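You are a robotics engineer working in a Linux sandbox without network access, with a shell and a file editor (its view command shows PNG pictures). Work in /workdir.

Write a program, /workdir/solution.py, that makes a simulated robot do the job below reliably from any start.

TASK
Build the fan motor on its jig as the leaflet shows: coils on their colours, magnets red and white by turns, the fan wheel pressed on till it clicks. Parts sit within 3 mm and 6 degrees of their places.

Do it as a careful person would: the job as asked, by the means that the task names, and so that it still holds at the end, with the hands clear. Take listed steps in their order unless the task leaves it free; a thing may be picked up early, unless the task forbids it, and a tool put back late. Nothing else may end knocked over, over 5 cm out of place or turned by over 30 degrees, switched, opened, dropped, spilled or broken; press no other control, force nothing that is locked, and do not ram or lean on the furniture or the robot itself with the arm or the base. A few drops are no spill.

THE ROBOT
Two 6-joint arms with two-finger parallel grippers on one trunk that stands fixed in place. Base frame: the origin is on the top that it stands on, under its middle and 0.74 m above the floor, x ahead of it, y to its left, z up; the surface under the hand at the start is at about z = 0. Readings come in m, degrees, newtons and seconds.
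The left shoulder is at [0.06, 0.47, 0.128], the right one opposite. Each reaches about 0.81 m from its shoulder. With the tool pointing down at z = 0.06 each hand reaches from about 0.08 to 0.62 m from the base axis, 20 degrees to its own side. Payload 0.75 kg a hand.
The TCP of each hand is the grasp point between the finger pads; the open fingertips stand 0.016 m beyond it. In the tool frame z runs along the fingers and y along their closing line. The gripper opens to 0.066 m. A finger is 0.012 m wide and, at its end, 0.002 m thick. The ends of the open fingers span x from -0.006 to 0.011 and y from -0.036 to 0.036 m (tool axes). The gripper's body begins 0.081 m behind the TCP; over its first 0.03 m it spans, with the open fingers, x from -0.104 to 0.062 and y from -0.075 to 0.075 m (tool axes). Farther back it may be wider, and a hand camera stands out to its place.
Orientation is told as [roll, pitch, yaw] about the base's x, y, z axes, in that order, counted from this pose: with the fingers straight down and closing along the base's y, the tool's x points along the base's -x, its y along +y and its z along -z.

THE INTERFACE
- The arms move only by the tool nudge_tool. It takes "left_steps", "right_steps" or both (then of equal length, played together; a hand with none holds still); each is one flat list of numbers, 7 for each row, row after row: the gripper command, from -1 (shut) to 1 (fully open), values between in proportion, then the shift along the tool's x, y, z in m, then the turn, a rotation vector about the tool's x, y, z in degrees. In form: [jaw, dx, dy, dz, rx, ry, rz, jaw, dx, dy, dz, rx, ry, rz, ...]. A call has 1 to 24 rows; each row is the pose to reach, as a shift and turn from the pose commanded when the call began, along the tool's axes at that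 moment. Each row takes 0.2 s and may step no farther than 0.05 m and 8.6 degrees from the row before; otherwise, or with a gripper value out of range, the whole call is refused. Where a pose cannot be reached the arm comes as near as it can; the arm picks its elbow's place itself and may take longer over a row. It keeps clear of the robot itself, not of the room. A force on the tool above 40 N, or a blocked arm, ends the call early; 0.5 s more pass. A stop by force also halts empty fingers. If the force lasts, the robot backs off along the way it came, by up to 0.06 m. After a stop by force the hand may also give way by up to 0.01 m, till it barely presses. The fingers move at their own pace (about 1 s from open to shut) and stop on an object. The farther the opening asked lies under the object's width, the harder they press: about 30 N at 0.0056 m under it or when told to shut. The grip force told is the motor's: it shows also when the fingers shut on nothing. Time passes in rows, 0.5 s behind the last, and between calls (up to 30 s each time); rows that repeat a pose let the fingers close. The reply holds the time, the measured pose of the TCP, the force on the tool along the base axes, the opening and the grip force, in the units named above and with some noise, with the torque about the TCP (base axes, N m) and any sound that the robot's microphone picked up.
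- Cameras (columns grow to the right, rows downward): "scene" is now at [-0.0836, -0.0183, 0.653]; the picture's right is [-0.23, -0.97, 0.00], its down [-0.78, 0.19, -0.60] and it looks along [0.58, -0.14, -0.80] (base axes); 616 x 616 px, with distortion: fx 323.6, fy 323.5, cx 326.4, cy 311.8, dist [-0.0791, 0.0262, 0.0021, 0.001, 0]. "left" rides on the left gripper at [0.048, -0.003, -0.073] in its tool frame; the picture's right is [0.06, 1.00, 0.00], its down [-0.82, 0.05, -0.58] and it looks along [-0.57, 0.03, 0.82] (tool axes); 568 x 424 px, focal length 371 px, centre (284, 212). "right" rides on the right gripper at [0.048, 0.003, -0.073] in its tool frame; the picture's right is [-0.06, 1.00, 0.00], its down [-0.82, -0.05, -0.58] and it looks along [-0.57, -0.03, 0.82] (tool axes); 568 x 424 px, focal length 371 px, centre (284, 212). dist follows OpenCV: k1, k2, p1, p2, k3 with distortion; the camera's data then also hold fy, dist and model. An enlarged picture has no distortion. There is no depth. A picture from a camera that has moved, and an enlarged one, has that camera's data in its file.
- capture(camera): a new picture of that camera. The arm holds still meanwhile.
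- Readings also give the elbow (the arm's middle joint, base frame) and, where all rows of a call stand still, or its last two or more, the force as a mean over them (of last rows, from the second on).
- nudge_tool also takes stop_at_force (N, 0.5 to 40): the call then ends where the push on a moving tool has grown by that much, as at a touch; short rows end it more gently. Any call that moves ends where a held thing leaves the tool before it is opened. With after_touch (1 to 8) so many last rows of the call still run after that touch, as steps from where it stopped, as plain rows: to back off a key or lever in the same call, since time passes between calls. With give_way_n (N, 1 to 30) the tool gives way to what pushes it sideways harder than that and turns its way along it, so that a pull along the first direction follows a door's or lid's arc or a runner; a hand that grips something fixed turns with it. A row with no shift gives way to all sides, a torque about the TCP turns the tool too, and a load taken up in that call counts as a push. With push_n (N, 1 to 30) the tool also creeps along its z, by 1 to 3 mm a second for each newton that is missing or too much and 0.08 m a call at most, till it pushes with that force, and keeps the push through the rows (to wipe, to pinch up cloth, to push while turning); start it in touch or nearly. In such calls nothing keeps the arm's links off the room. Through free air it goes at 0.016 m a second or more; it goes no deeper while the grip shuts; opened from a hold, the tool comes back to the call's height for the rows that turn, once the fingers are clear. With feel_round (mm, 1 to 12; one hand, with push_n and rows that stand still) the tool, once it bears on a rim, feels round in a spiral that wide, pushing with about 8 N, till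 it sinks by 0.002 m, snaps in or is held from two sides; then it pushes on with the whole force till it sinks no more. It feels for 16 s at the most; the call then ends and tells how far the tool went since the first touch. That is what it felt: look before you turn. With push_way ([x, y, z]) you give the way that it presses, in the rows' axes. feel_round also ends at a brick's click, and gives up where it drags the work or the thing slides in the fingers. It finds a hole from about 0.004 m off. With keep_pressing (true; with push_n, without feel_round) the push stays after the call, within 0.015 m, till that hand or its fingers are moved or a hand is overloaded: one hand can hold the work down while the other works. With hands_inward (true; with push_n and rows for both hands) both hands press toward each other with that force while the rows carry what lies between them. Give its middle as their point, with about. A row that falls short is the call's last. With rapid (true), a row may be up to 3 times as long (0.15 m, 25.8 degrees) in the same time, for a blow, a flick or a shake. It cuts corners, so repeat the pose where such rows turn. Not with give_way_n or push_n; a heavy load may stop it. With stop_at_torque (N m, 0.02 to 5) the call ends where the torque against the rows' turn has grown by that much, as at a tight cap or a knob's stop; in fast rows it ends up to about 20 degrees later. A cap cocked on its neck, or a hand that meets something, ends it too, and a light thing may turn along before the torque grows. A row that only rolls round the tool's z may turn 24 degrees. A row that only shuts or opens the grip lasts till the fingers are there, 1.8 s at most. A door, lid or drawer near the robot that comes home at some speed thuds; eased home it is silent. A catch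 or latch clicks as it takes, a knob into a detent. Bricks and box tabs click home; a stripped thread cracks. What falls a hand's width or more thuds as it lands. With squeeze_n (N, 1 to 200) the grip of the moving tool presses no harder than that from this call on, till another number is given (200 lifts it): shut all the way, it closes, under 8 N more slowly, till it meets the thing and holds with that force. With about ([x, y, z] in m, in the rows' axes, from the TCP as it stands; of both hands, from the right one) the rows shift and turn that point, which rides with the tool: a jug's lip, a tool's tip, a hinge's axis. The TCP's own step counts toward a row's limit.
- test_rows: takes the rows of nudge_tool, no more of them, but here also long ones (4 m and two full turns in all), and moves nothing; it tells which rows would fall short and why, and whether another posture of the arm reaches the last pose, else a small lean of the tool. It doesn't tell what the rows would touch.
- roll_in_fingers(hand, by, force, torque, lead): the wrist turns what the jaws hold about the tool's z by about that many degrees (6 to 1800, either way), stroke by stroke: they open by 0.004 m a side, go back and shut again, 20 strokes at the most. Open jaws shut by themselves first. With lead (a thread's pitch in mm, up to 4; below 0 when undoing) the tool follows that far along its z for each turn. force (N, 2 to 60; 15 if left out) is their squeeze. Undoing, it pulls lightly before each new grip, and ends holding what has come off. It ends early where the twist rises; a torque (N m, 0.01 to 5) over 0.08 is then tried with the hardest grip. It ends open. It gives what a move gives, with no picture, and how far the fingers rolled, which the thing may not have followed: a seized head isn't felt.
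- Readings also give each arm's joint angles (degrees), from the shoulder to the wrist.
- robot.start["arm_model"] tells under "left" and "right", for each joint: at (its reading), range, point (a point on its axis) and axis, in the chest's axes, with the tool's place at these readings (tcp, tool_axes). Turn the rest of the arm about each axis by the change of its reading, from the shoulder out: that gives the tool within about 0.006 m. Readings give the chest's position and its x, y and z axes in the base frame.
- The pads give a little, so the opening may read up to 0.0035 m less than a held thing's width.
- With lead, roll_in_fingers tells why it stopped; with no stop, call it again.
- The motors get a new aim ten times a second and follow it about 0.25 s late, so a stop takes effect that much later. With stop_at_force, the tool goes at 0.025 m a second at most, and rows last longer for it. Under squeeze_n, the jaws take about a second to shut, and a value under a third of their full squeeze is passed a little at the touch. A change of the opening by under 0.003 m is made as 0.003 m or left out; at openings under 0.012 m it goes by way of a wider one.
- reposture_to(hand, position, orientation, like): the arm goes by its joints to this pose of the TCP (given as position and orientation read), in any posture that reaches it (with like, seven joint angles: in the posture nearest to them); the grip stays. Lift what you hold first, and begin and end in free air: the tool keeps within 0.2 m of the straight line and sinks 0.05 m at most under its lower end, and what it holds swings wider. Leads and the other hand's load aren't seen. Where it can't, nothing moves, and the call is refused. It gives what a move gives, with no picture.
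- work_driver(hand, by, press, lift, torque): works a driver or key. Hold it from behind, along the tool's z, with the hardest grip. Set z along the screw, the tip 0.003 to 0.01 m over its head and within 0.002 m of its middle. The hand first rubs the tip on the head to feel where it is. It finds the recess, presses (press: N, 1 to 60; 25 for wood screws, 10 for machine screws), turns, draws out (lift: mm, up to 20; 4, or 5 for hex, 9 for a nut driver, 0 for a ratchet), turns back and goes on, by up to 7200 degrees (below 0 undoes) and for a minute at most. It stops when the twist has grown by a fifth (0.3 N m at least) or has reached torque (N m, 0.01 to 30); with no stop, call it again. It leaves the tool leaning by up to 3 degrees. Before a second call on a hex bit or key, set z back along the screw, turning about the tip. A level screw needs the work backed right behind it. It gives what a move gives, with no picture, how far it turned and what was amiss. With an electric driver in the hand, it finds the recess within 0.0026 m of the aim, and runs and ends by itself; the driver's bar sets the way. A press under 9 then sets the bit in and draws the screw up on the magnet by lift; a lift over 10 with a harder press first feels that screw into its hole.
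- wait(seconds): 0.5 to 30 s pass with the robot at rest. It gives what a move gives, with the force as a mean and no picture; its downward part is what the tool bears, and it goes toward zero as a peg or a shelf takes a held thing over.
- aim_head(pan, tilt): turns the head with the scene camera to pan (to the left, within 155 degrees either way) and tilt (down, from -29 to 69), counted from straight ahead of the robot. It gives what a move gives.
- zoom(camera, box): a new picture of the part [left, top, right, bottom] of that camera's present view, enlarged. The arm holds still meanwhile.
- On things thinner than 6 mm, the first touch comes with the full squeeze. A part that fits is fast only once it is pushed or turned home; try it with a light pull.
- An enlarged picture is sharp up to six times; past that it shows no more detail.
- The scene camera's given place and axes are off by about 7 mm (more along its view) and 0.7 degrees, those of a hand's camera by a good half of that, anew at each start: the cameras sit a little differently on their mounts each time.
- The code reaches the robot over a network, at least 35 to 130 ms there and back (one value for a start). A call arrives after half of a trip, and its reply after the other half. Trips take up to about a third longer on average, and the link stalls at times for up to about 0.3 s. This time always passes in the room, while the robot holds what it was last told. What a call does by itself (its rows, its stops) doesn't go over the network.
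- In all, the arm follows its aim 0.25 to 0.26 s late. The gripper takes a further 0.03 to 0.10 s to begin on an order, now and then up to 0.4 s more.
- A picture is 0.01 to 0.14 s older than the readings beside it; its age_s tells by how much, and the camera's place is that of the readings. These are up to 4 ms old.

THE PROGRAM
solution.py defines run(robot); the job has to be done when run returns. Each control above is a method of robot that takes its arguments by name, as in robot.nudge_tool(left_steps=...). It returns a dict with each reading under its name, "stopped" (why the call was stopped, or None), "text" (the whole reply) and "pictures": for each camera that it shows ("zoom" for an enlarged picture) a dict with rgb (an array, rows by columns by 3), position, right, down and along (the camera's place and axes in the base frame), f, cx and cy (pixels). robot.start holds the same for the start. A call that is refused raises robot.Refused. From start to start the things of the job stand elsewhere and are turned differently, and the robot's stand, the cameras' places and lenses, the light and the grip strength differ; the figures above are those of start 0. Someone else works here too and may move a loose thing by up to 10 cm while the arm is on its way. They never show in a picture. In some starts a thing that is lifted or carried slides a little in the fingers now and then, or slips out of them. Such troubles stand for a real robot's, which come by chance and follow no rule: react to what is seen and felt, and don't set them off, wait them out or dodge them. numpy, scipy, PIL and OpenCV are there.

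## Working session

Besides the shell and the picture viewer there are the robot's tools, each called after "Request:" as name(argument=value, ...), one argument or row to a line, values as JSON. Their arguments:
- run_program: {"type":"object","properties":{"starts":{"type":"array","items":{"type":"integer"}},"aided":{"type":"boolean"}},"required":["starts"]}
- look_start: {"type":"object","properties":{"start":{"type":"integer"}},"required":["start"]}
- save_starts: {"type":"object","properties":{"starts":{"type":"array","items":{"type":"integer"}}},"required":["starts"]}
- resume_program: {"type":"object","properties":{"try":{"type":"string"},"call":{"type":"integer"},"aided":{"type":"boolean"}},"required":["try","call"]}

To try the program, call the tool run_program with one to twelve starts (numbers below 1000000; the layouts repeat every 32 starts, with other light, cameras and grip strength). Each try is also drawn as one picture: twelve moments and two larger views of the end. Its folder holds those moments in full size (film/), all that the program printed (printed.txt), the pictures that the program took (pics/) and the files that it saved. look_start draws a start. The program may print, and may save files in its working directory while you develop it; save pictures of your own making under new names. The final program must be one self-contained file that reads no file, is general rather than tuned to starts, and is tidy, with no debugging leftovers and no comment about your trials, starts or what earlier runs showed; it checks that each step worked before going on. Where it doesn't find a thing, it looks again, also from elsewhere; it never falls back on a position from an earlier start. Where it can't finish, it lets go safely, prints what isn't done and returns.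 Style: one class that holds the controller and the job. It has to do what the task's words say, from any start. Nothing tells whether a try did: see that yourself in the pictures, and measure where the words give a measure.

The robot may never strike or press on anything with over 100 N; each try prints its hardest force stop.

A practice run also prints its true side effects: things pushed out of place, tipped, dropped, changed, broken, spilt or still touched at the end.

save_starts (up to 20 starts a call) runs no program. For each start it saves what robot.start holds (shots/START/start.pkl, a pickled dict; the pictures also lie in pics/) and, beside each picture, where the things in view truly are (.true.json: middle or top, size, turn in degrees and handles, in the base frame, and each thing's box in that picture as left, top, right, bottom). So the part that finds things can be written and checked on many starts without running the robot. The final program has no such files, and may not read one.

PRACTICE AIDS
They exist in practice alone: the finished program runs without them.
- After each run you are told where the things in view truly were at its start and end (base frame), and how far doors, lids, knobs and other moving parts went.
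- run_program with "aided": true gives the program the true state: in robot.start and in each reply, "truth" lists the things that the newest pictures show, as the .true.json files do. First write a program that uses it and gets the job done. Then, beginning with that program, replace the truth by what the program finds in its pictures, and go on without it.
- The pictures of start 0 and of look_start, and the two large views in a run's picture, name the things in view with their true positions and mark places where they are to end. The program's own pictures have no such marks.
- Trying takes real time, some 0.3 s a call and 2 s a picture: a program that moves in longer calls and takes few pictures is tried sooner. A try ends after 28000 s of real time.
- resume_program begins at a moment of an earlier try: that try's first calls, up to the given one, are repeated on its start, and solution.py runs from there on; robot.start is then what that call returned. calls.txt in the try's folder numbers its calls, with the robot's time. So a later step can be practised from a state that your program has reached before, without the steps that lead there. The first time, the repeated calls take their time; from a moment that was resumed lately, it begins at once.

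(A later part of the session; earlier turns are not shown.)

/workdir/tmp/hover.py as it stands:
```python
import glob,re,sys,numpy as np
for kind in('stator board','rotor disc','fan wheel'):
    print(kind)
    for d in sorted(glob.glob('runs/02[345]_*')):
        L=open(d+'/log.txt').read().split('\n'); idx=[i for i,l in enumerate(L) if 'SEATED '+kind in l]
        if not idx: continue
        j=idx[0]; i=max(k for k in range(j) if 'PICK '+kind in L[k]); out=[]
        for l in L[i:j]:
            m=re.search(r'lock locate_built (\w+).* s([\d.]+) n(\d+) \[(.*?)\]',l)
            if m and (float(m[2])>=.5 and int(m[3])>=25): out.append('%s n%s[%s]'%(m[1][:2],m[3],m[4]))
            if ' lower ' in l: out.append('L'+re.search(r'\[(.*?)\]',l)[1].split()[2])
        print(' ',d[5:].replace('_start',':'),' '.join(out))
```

Request:
run_program(
  starts=[33,35,36,37,38,39],
  aided=true,
)

```text
start 33: the program ran to its end; ended at 815 s after 862 calls; force stops 0; side effects: none; picture: runs/026_start33/film.png
truly, at the start (base frame, m): stator board middle [0.251, 0.119, 0.017], turned -124.0 degrees; red coil middle [0.28, 0.365, 0.008], turned -90.0 degrees; yellow coil middle [0.366, 0.131, 0.008], turned 120.0 degrees; blue coil middle [0.479, 0.149, 0.008], turned 85.0 degrees; red coil middle [0.288, 0.301, 0.008], turned 171.0 degrees; yellow coil middle [0.343, 0.347, 0.008], turned -96.0 degrees; blue coil middle [0.224, 0.258, 0.008], turned 132.0 degrees; red coil middle [0.356, 0.406, 0.008], turned 53.0 degrees; yellow coil middle [0.232, 0.388, 0.008], turned -8.0 degrees; blue coil middle [0.155, 0.295, 0.008], turned -16.0 degrees; double row bearing middle [0.25, -0.186, 0.006], turned 146.0 degrees; rotor disc middle [0.127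, -0.16, 0.014], turned 162.0 degrees; red magnet middle [0.264, -0.402, 0.007], turned -133.0 degrees; white magnet middle [0.052, -0.345, 0.007], turned -84.0 degrees; red magnet middle [0.426, -0.361, 0.007], turned -98.0 degrees; white magnet middle [0.233, -0.46, 0.007], turned -41.0 degrees
truly, at the end (base frame, m): stator board middle [0.34, -0.049, 0.029], turned -90.0 degrees; red coil middle [0.359, -0.082, 0.025], turned -128.0 degrees; yellow coil middle [0.376, -0.062, 0.025], turned 87.0 degrees; blue coil middle [0.333, -0.087, 0.025], turned 95.0 degrees; red coil middle [0.302, -0.049, 0.025], turned 142.0 degrees; yellow coil middle [0.311, -0.074, 0.025], turned -141.0 degrees; blue coil middle [0.375, -0.036, 0.025], turned 132.0 degrees; red coil middle [0.358, -0.016, 0.025], turned 52.0 degrees; yellow coil middle [0.333, -0.012, 0.025], turned 31.0 degrees; blue coil middle [0.311, -0.025, 0.025], turned -75.0 degrees; double row bearing middle [0.34, -0.049, 0.041], turned 144.0 degrees; rotor disc middle [0.34, -0.049, 0.048], turned 150.0 degrees; red magnet middle [0.373, -0.03, 0.045], turned -113.0 degrees; white magnet middle [0.34, -0.01, 0.045], turned -9.0 degrees; red magnet middle [0.308, -0.029, 0.045], turned -27.0 degrees; fan wheel middle [0.34, -0.049, 0.065], turned -51.0 degrees
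Trouble: the red coil is no longer in its place.
Trouble: the left arm was stopped: stopped in row 8 (left hand): the held thing left the tool; the commanded pose is now the measured one.
The fan motor is built.
t=1094 built 20 clicked True notseated 0 setdown 0

start 35: the program ran to its end; ended at 653 s after 801 calls; force stops 0; side effects: none; picture: runs/026_start35/film.png
truly, at the start (base frame, m): stator board middle [0.387, 0.113, 0.017], turned 1.0 degrees; red coil middle [0.063, 0.065, 0.008], turned -155.0 degrees; yellow coil middle [0.198, 0.168, 0.008], turned -102.0 degrees; blue coil middle [0.259, 0.172, 0.008], turned 103.0 degrees; red coil middle [0.173, 0.239, 0.008], turned -67.0 degrees; yellow coil middle [0.384, 0.328, 0.008], turned -96.0 degrees; blue coil middle [0.111, 0.166, 0.008], turned -25.0 degrees; red coil middle [0.444, 0.282, 0.008], turned 9.0 degrees; yellow coil middle [0.256, 0.246, 0.008], turned 176.0 degrees; blue coil middle [0.346, 0.258, 0.008], turned -122.0 degrees; double row bearing middle [0.151, -0.054, 0.006], turned 70.0 degrees; rotor disc middle [0.121, -0.211, 0.014], turned -38.0 degrees; red magnet middle [0.095, -0.351, 0.007], turned 118.0 degrees; white magnet middle [0.217, -0.392, 0.007], turned -28.0 degrees; red magnet middle [0.165, -0.331, 0.007], turned 41.0 degrees; white magnet middle [0.255, -0.463, 0.007], turned 59.0 degrees
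truly, at the end (base frame, m): stator board middle [0.291, -0.05, 0.029], turned -90.0 degrees; red coil middle [0.309, -0.017, 0.025], turned -18.0 degrees; yellow coil middle [0.327, -0.063, 0.025], turned -129.0 degrees; blue coil middle [0.261, -0.025, 0.025], turned 43.0 degrees; red coil middle [0.253, -0.05, 0.025], turned -76.0 degrees; yellow coil middle [0.262, -0.074, 0.025], turned -145.0 degrees; blue coil middle [0.284, -0.087, 0.025], turned 38.0 degrees; yellow coil middle [0.284, -0.013, 0.025], turned -150.0 degrees; blue coil middle [0.327, -0.037, 0.025], turned -151.0 degrees; double row bearing middle [0.291, -0.05, 0.041], turned 51.0 degrees; rotor disc middle [0.291, -0.049, 0.048], turned -30.0 degrees; fan wheel middle [0.291, -0.049, 0.065], turned 170.0 degrees; parts bin middle [0.645, 0.48, 0.035], turned -91.0 degrees; parts bin middle [0.645, -0.58, 0.035], turned -91.0 degrees
Trouble: no hand gets the yellow coil to its place.
The fan motor is built.
t=894 built 20 clicked True notseated 0 setdown 0

start 36: the program ran to its end; ended at 648 s after 776 calls; force stops 0; side effects: none; picture: runs/026_start36/film.png
truly, at the start (base frame, m): stator board middle [0.373, 0.06, 0.017], turned -59.0 degrees; red coil middle [0.195, 0.129, 0.008], turned -2.0 degrees; yellow coil middle [0.2, 0.198, 0.008], turned -127.0 degrees; blue coil middle [0.286, 0.211, 0.008], turned 121.0 degrees; red coil middle [0.371, 0.208, 0.008], turned -22.0 degrees; yellow coil middle [0.369, 0.268, 0.008], turned -15.0 degrees; blue coil middle [0.19, 0.254, 0.008], turned -79.0 degrees; red coil middle [0.463, 0.3, 0.008], turned -20.0 degrees; yellow coil middle [0.116, 0.258, 0.008], turned -116.0 degrees; blue coil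 middle [0.325, 0.312, 0.008], turned -123.0 degrees; double row bearing middle [0.196, -0.021, 0.006], turned -19.0 degrees; rotor disc middle [0.528, -0.406, 0.014], turned 92.0 degrees; red magnet middle [0.179, -0.351, 0.007], turned -53.0 degrees; white magnet middle [0.31, -0.497, 0.007], turned -119.0 degrees; red magnet middle [0.273, -0.439, 0.007], turned -78.0 degrees; white magnet middle [0.323, -0.554, 0.007], turned 29.0 degrees
truly, at the end (base frame, m): stator board middle [0.34, -0.101, 0.029], turned -91.0 degrees; red coil middle [0.302, -0.1, 0.025], turned -2.0 degrees; yellow coil middle [0.375, -0.114, 0.025], turned -161.0 degrees; blue coil middle [0.333, -0.138, 0.025], turned -59.0 degrees; red coil middle [0.359, -0.067, 0.025], turned -32.0 degrees; yellow coil middle [0.31, -0.125, 0.025], turned -44.0 degrees; blue coil middle [0.376, -0.088, 0.025], turned -79.0 degrees; red coil middle [0.358, -0.133, 0.025], turned -37.0 degrees; yellow coil middle [0.334, -0.063, 0.025], turned -86.0 degrees; blue coil middle [0.311, -0.075, 0.025], turned 146.0 degrees; double row bearing middle [0.34, -0.1, 0.041], turned -41.0 degrees; rotor disc middle [0.34, -0.1, 0.048], turned 150.0 degrees; red magnet middle [0.308, -0.119, 0.045], turned -63.0 degrees; white magnet middle [0.34, -0.138, 0.045], turned -78.0 degrees; red magnet middle [0.341, -0.063, 0.045], turned -47.0 degrees; white magnet middle [0.373, -0.081, 0.045], turned 91.0 degrees
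Trouble: no hand gets the blue coil to its place.
The fan motor is built.
t=876 built 20 clicked True notseated 0 setdown 0

start 37: the program ran to its end; ended at 601 s after 601 calls; force stops 0; side effects: none; picture: runs/026_start37/film.png
truly, at the start (base frame, m): stator board middle [0.192, 0.066, 0.017], turned -152.0 degrees; red coil middle [0.378, 0.101, 0.008], turned 84.0 degrees; yellow coil middle [0.351, 0.155, 0.008], turned 141.0 degrees; blue coil middle [0.276, 0.197, 0.008], turned 74.0 degrees; red coil middle [0.345, 0.356, 0.008], turned -96.0 degrees; yellow coil middle [0.326, 0.282, 0.008], turned 171.0 degrees; blue coil middle [0.073, 0.241, 0.008], turned -130.0 degrees; red coil middle [0.465, 0.455, 0.008], turned -80.0 degrees; yellow coil middle [0.239, 0.441, 0.008], turned -86.0 degrees; blue coil middle [0.286, 0.484, 0.008], turned 14.0 degrees; double row bearing middle [0.269, -0.158, 0.006], turned -27.0 degrees; rotor disc middle [0.087, -0.134, 0.014], turned -135.0 degrees; red magnet middle [0.305, -0.206, 0.007], turned 24.0 degrees; white magnet middle [0.188, -0.405, 0.007], turned 141.0 degrees; red magnet middle [0.231, -0.28, 0.007], turned -117.0 degrees; white magnet middle [0.268, -0.372, 0.007], turned -21.0 degrees
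truly, at the end (base frame, m): stator board middle [0.34, 0.001, 0.029], turned -90.0 degrees; blue coil middle [0.376, 0.014, 0.025], turned 64.0 degrees; red coil middle [0.302, 0.001, 0.025], turned -145.0 degrees; yellow coil middle [0.376, -0.012, 0.025], turned 111.0 degrees; red coil middle [0.36, 0.033, 0.025], turned -99.0 degrees; yellow coil middle [0.334, 0.038, 0.025], turned -96.0 degrees; blue coil middle [0.312, 0.025, 0.025], turned -107.0 degrees; rotor disc middle [0.34, 0.0, 0.048], turned -150.0 degrees; fan wheel middle [0.34, 0.0, 0.065], turned -11.0 degrees; parts bin middle [0.695, 0.53, 0.035], turned -91.0 degrees; parts bin middle [0.695, -0.53, 0.035], turned -91.0 degrees; fan motor leaflet middle [0.556, 0.13, 0.133], turned -93.0 degrees
The fan motor is built.
t=784 built 20 clicked True notseated 0 setdown 0

start 38: the program ran to its end; ended at 608 s after 660 calls; force stops 0; side effects: none; picture: runs/026_start38/film.png
truly, at the start (base frame, m): stator board middle [0.429, 0.205, 0.017], turned 67.0 degrees; red coil middle [0.199, 0.158, 0.008], turned 146.0 degrees; yellow coil middle [0.246, 0.107, 0.008], turned -106.0 degrees; blue coil middle [0.227, 0.241, 0.008], turned 30.0 degrees; red coil middle [0.346, 0.336, 0.008], turned 113.0 degrees; yellow coil middle [0.312, 0.19, 0.008], turned -103.0 degrees; blue coil middle [0.248, 0.305, 0.008], turned 175.0 degrees; red coil middle [0.457, 0.35, 0.008], turned -123.0 degrees; yellow coil middle [0.236, 0.354, 0.008], turned -27.0 degrees; blue coil middle [0.231, 0.463, 0.008], turned 99.0 degrees; double row bearing middle [0.398, -0.128, 0.006], turned -169.0 degrees; rotor disc middle [0.154, -0.119, 0.014], turned -29.0 degrees; red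 magnet middle [0.141, -0.236, 0.007], turned 6.0 degrees; white magnet middle [0.274, -0.276, 0.007], turned -73.0 degrees; red magnet middle [0.233, -0.308, 0.007], turned 2.0 degrees; white magnet middle [0.142, -0.314, 0.007], turned 176.0 degrees
truly, at the end (base frame, m): stator board middle [0.291, -0.05, 0.029], turned -90.0 degrees; red coil middle [0.252, -0.049, 0.025], turned 146.0 degrees; yellow coil middle [0.327, -0.063, 0.025], turned -116.0 degrees; blue coil middle [0.327, -0.037, 0.025], turned 10.0 degrees; red coil middle [0.309, -0.017, 0.025], turned 123.0 degrees; yellow coil middle [0.262, -0.075, 0.025], turned -123.0 degrees; blue coil middle [0.284, -0.087, 0.025], turned -175.0 degrees; yellow coil middle [0.284, -0.012, 0.025], turned -45.0 degrees; blue coil middle [0.261, -0.025, 0.025], turned -20.0 degrees; rotor disc middle [0.291, -0.049, 0.048], turned -29.0 degrees; red magnet middle [0.324, -0.03, 0.045], turned -1.0 degrees; white magnet middle [0.259, -0.069, 0.045], turned -62.0 degrees; red magnet middle [0.258, -0.031, 0.045], turned 26.0 degrees; fan wheel middle [0.291, -0.049, 0.065], turned -89.0 degrees; parts bin middle [0.645, 0.48, 0.035], turned -91.0 degrees; parts bin middle [0.645, -0.58, 0.035], turned -91.0 degrees
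Trouble: the yellow coil is no longer in its place.
The fan motor is built.
t=815 built 20 clicked True notseated 0 setdown 0

start 39: the program ran to its end; ended at 714 s after 690 calls; force stops 0; side effects: none; picture: runs/026_start39/film.png
truly, at the start (base frame, m): stator board middle [0.133, 0.114, 0.017], turned 161.0 degrees; red coil middle [0.241, 0.243, 0.008], turned -54.0 degrees; yellow coil middle [0.336, 0.342, 0.008], turned -54.0 degrees; blue coil middle [0.498, 0.357, 0.008], turned -89.0 degrees; red coil middle [0.427, 0.404, 0.008], turned -58.0 degrees; yellow coil middle [0.323, 0.425, 0.008], turned 100.0 degrees; blue coil middle [0.306, 0.285, 0.008], turned -59.0 degrees; red coil middle [0.23, 0.434, 0.008], turned -115.0 degrees; yellow coil middle [0.345, 0.471, 0.008], turned -103.0 degrees; blue coil middle [0.437, 0.452, 0.008], turned 120.0 degrees; double row bearing middle [0.44, 0.573, 0.006], turned 101.0 degrees; rotor disc middle [0.198, -0.061, 0.014], turned 105.0 degrees; red magnet middle [0.065, -0.163, 0.007], turned 130.0 degrees; white magnet middle [0.171, -0.35, 0.007], turned -171.0 degrees; red magnet middle [0.269, -0.189, 0.007], turned -109.0 degrees; white magnet middle [0.31, -0.322, 0.007], turned -166.0 degrees
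truly, at the end (base frame, m): stator board middle [0.34, 0.1, 0.029], turned -90.0 degrees; red coil middle [0.359, 0.067, 0.025], turned 7.0 degrees; yellow coil middle [0.333, 0.137, 0.025], turned -44.0 degrees; blue coil middle [0.31, 0.124, 0.025], turned -139.0 degrees; red coil middle [0.358, 0.133, 0.025], turned -17.0 degrees; yellow coil middle [0.31, 0.075, 0.025], turned 50.0 degrees; blue coil middle [0.333, 0.062, 0.025], turned -39.0 degrees; red coil middle [0.301, 0.1, 0.025], turned -176.0 degrees; yellow coil middle [0.375, 0.087, 0.025], turned 156.0 degrees; blue coil middle [0.375, 0.112, 0.025], turned 60.0 degrees; double row bearing middle [0.339, 0.1, 0.041], turned 14.0 degrees; rotor disc middle [0.339, 0.1, 0.048], turned 151.0 degrees; fan wheel middle [0.339, 0.1, 0.065], turned 171.0 degrees; parts bin middle [0.695, -0.43, 0.035], turned -91.0 degrees; parts bin middle [0.695, 0.63, 0.035], turned -91.0 degrees
Trouble: the stator board is not where it was seen.
The fan motor is built.
t=957 built 20 clicked True notseated 0 setdown 4
```

```bash
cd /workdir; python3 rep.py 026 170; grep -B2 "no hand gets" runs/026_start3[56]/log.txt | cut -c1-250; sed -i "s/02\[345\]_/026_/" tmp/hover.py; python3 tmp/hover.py
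```

```text
== 026_start33
#79    lower 3 floor 0 [0.5 -1.7 9.4] F [-0.3, 1.0, 3.5]
#81    lock locate_held stator board s0.95 n157 [-1.7 2.4 0.3] [5.1 3.7 -1.4]
#88    lower 3 floor 0 [0.3 -1.7 9.9] F [-0.6, 0.3, 3.0]
#90    lock locate_held stator board s0.95 n153 [-1.9 2.5 0.3] [5.9 4.6 -1.7]
#102    lower 9 floor 0 [-0.7 0.1 3.2] F [-1.6, 3.5, 1.6]
#104    lock locate_held stator board s0.94 n153 [-2.0 2.7 0.2] [6.6 5.1 -1.7]
#114    lower 4 floor 0 [1.2 -1.7 9.4] F [-2.8, 3.8, 4.8]
#116    lock locate_held stator board s0.93 n145 [-2.3 2.9 0.2] [7.3 6.2 -2.4]
#122    lower 3 floor 0 [-0.1 -0.9 9.2] F [-1.6, 2.0, 3.6]
#124    lock locate_held stator board s0.94 n146 [-2.6 3.2 0.2] [8.4 6.9 -4.4]
#132    lower 3 floor 0 [0.7 -1.5 10.3] F [-0.3, 2.6, 3.1]
#134    lock locate_held stator board s0.95 n143 [-2.9 3.3 0.1] [8.9 7.6 -4.9]
#139    lower 3 floor 0 [1.1 -2.1 10.1] F [0.6, 0.6, 4.9]
#141    lock locate_held stator board s0.94 n141 [-3.0 3.5 0.0] [9.9 8.1 -5.4]
#150    lower 4 floor 0 [-1.1 -0.5 0.3] F [0.5, -0.4, 0.1]
#162    lock locate_loose red coil s0.02 n1 [2.1 -0.4 0.3] [0.1 0.2 -0.0]
#162 PRINT Trouble: the red coil is no longer in its place.
#162 FREE_HANDS [('left', None, 32.8), ('right', None, 65.9)]
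#226   TEXT nudge_tool stopped in row 8 (left hand): the held thing left the tool; the commanded pose is now the measured one ['stopped in row 8 (left hand): the held thi
#226 PRINT Trouble: the left arm was stopped: stopped in row 8 (left hand): the held thing left the tool; the commanded pose is now the measured one.
#226 FREE_HANDS [('left', 'red coil', 0.0), ('right', None, 65.9)]
#234 HUNTED red coil ('[324.2 78.0 -1.2]', 0, 1, [([0.322, 0.072, 0.008], [0.0, 0.016], -99.0, 0)]) t=266
#352    lower 7 floor 0 [-0.2 0.4 -0.5] F [0.8, -1.6, 0.6]
#601    lower 2 floor 0 [0.9 1.7 10.8] F [1.5, 3.1, 9.8]
#603    lock locate_held rotor disc s0.74 n98 [-1.5 -3.5 0.7] [-7.4 3.1 -1.9]
#608    lower 3 floor 0 [1.3 2.0 11.2] F [1.6, 2.0, 10.8]
#610    lock locate_held rotor disc s0.78 n103 [-1.7 -4.2 0.5] [-9.2 3.9 -2.2]
#615    lower 3 floor 0 [1.2 1.7 11.3] F [-0.1, -0.1, 10.6]
#617    lock locate_held rotor disc s0.80 n104 [-1.9 -5.0 0.5] [-11.3 4.3 -2.8]
#622    lower 3 floor 0 [1.4 2.1 11.9] F [-0.7, -2.5, 5.3]
#624    lock locate_held rotor disc s0.79 n101 [-1.9 -5.3 0.2] [-12.1 4.7 -2.8]
#629    lower 4 floor 0 [0.2 0.3 0.1] F [-2.3, -2.4, -0.3]
#820 TURNED 8 0.5 [([0.34, -0.049, 0.048], [0.035, 0.062], 150.0, 0)]
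#859 PRESSED True 15 []
#859 FREE_HANDS [('left', None, 65.9), ('right', None, 0.0)]
== 026_start35
#327 PRINT Trouble: no hand gets the yellow coil to its place.
#327 FREE_HANDS [('left', None, 65.5), ('right', None, 66.0)]
#531    lock locate_held bearing s0.62 n85 [1.4 1.8 -2.7] [3.1 -2.8 0.0]
#639 PICK red magnet right [93 -340 0] cost 11.1 lean -20 pick 70 place 10 lift 0 t=664
#759 TURNED 9 60.6 [([0.291, -0.049, 0.048], [0.035, 0.062], -30.0, 0)]
#798 PRESSED True 15 []
#798 FREE_HANDS [('left', None, 65.8), ('right', None, 0.0)]
== 026_start36
#158    lower 3 floor 6 [-0.2 0.4 6.1] F [-2.4, 3.7, -0.4]
#261    lock locate_held blue coil s0.68 n40 [1.1 -0.4 0.3] [-2.9 -5.8 -0.1]
#266    lock locate_held blue coil s0.71 n40 [-1.2 1.3 0.7] [5.8 5.3 -0.0]
#272    lock locate_held blue coil s0.70 n41 [-0.6 1.4 0.5] [6.1 2.6 -0.0]
#400 PRINT Trouble: no hand gets the blue coil to its place.
#400 FREE_HANDS [('left', None, 65.5), ('right', None, 65.5)]
#485    lock locate_held bearing s0.58 n79 [-1.4 0.5 -1.7] [2.4 6.6 0.0]
#538    lower 4 floor 0 [-0.8 -0.5 -0.2] F [-2.7, -2.9, -0.3]
#644    lock locate_held white magnet s0.80 n56 [0.1 0.3 -2.6] [1.2 -0.5 -0.0]
#729 TURNED 8 60.2 [([0.34, -0.101, 0.048], [0.035, 0.062], 150.0, 0)]
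#773 PRESSED True 15 []
#773 FREE_HANDS [('left', None, 65.8), ('right', None, 0.0)]
== 026_start37
#561 TURNED 8 -1.0 [([0.34, 0.0, 0.048], [0.035, 0.062], -150.0, 0)]
#598 PRESSED True 17 []
#598 FREE_HANDS [('left', None, 0.0), ('right', None, 65.7)]
== 026_start38
#232    lock locate_loose yellow coil s0.04 n3 [0.5 2.9 -0.2] [-0.7 0.1 -0.1]
#232 PRINT Trouble: the yellow coil is no longer in its place.
#232 FREE_HANDS [('left', None, 32.8), ('right', None, 65.8)]
#621 TURNED 0 1.4 [([0.291, -0.049, 0.048], [0.035, 0.062], -29.0, 0)]
#657 PRESSED True 15 []
#657 FREE_HANDS [('left', None, 65.5), ('right', None, 0.0)]
== 026_start39
#43    lock locate_loose stator board s0.20 n51 [-22.8 13.9 0.1] [0.0 -0.0 19.8]
#43 PRINT Trouble: the stator board is not where it was seen.
#43 FREE_HANDS [('left', None, 28.1), ('right', None, 65.9)]
#340    lock locate_loose bearing s0.59 n81 [1.0 0.0 0.2] [0.0 0.0 -0.0]
#403 SETDOWN red magnet [200 0]
#480 SETDOWN red magnet [200 0]
#530 SETDOWN white magnet [200 0]
#605 SETDOWN white magnet [200 0]
#649 TURNED 0 61.5 [([0.339, 0.1, 0.048], [0.035, 0.062], 151.0, 0)]
#687 PRESSED True 15 []
#687 FREE_HANDS [('left', None, 0.0), ('right', None, 65.9)]
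runs/026_start35/log.txt-#326   TEXT test_rows None ['left hand would fall short: row 1, 2 (row 1: joint 6 at its end (1 is at the shoulder); short by 0.375 m and 129.0 degrees; another posture of the arm reaches the last pose)']
runs/026_start35/log.txt-#327   TEXT test_rows None ['left hand would fall short: row 1, 2, 3 (row 1: joint 6 at its end (1 is at the shoulder); short by 0.375 m and 129.0 degrees; another posture of the arm reaches the last pose)']
runs/026_start35/log.txt:#327 PRINT Trouble: no hand gets the yellow coil to its place.
--
runs/026_start36/log.txt-#399   TEXT test_rows None ['left hand would fall short: row 1, 2 (row 1: joint 6 at its end (1 is at the shoulder); short by 0.545 m and 120.0 degrees; another posture of the arm reaches the last pose)']
runs/026_start36/log.txt-#400   TEXT test_rows None ['left hand would fall short: row 1, 2, 3 (row 1: joint 6 at its end (1 is at the shoulder); short by 0.545 m and 120.0 degrees; another posture of the arm reaches the last pose)']
runs/026_start36/log.txt:#400 PRINT Trouble: no hand gets the blue coil to its place.
stator board
  026:33 L4.9 L9.4 L9.9 L3.2 L9.4 L9.2 L10.3 L10.1 L0.3 ji n156[-1.7 0.8 -0.0]
  026:35 L1.1 ji n144[-0.1 0.0 0.1]
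  026:36 L-0.1 ji n173[-0.0 0.2 0.1]
  026:37 L1.0 ji n145[-0.1 0.1 -0.3]
  026:38 L1.1 ji n144[-0.0 0.4 -0.1]
  026:39 L0.3 ji n113[0.3 -0.2 0.1]
rotor disc
  026:33 L11.0 L10.8 L11.2 L11.3 L11.9 L0.1 ji n104[-1.0 -0.7 0.0]
  026:35 L-0.5 ji n131[-0.3 0.2 -0.3]
  026:36 L11.1 L-0.2 ji n171[-0.2 -0.1 0.0]
  026:37 L-0.5 ji n111[-0.9 -1.0 -0.4]
  026:38 L0.9 ji n116[-0.3 -0.3 -0.0]
  026:39 L-0.1 ji n139[-0.6 0.5 0.3]
fan wheel
  026:33 L0.5 ji n87[1.1 -0.2 0.1]
  026:35 L0.8 ji n97[0.2 -0.4 0.1]
  026:36 L0.2 ji n144[0.0 0.3 0.3]
  026:37 L0.8 ji n116[0.6 0.3 0.2]
  026:38 L0.1 ji n142[-0.4 -0.6 0.4]
  026:39 L-0.0 ji n55[0.9 -0.4 0.5]
```

```bash
cd /workdir && ls && wc -l src/*.py && cat build.sh
```

```text
__pycache__
build.sh
crop.py
dev.py
montage.py
old
pics
plot.py
rep.py
resume.py
runs
shots
show.py
solution.py
src
start0
tail.py
tmp
x.py
  188 src/a_geometry.py
  272 src/b_vision.py
  167 src/c_parts.py
  185 src/d_motion.py
  214 src/e_look.py
   95 src/f_plan.py
  288 src/g_job.py
 1409 total
#!/bin/bash
# ./build.sh [dev [extra.py]]
cd /workdir; cat src/[a-y]_*.py > solution.py
if [ "$1" = dev ]; then cat tail.py $2 >> solution.py; fi
python3 -m py_compile solution.py && wc -l solution.py
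```

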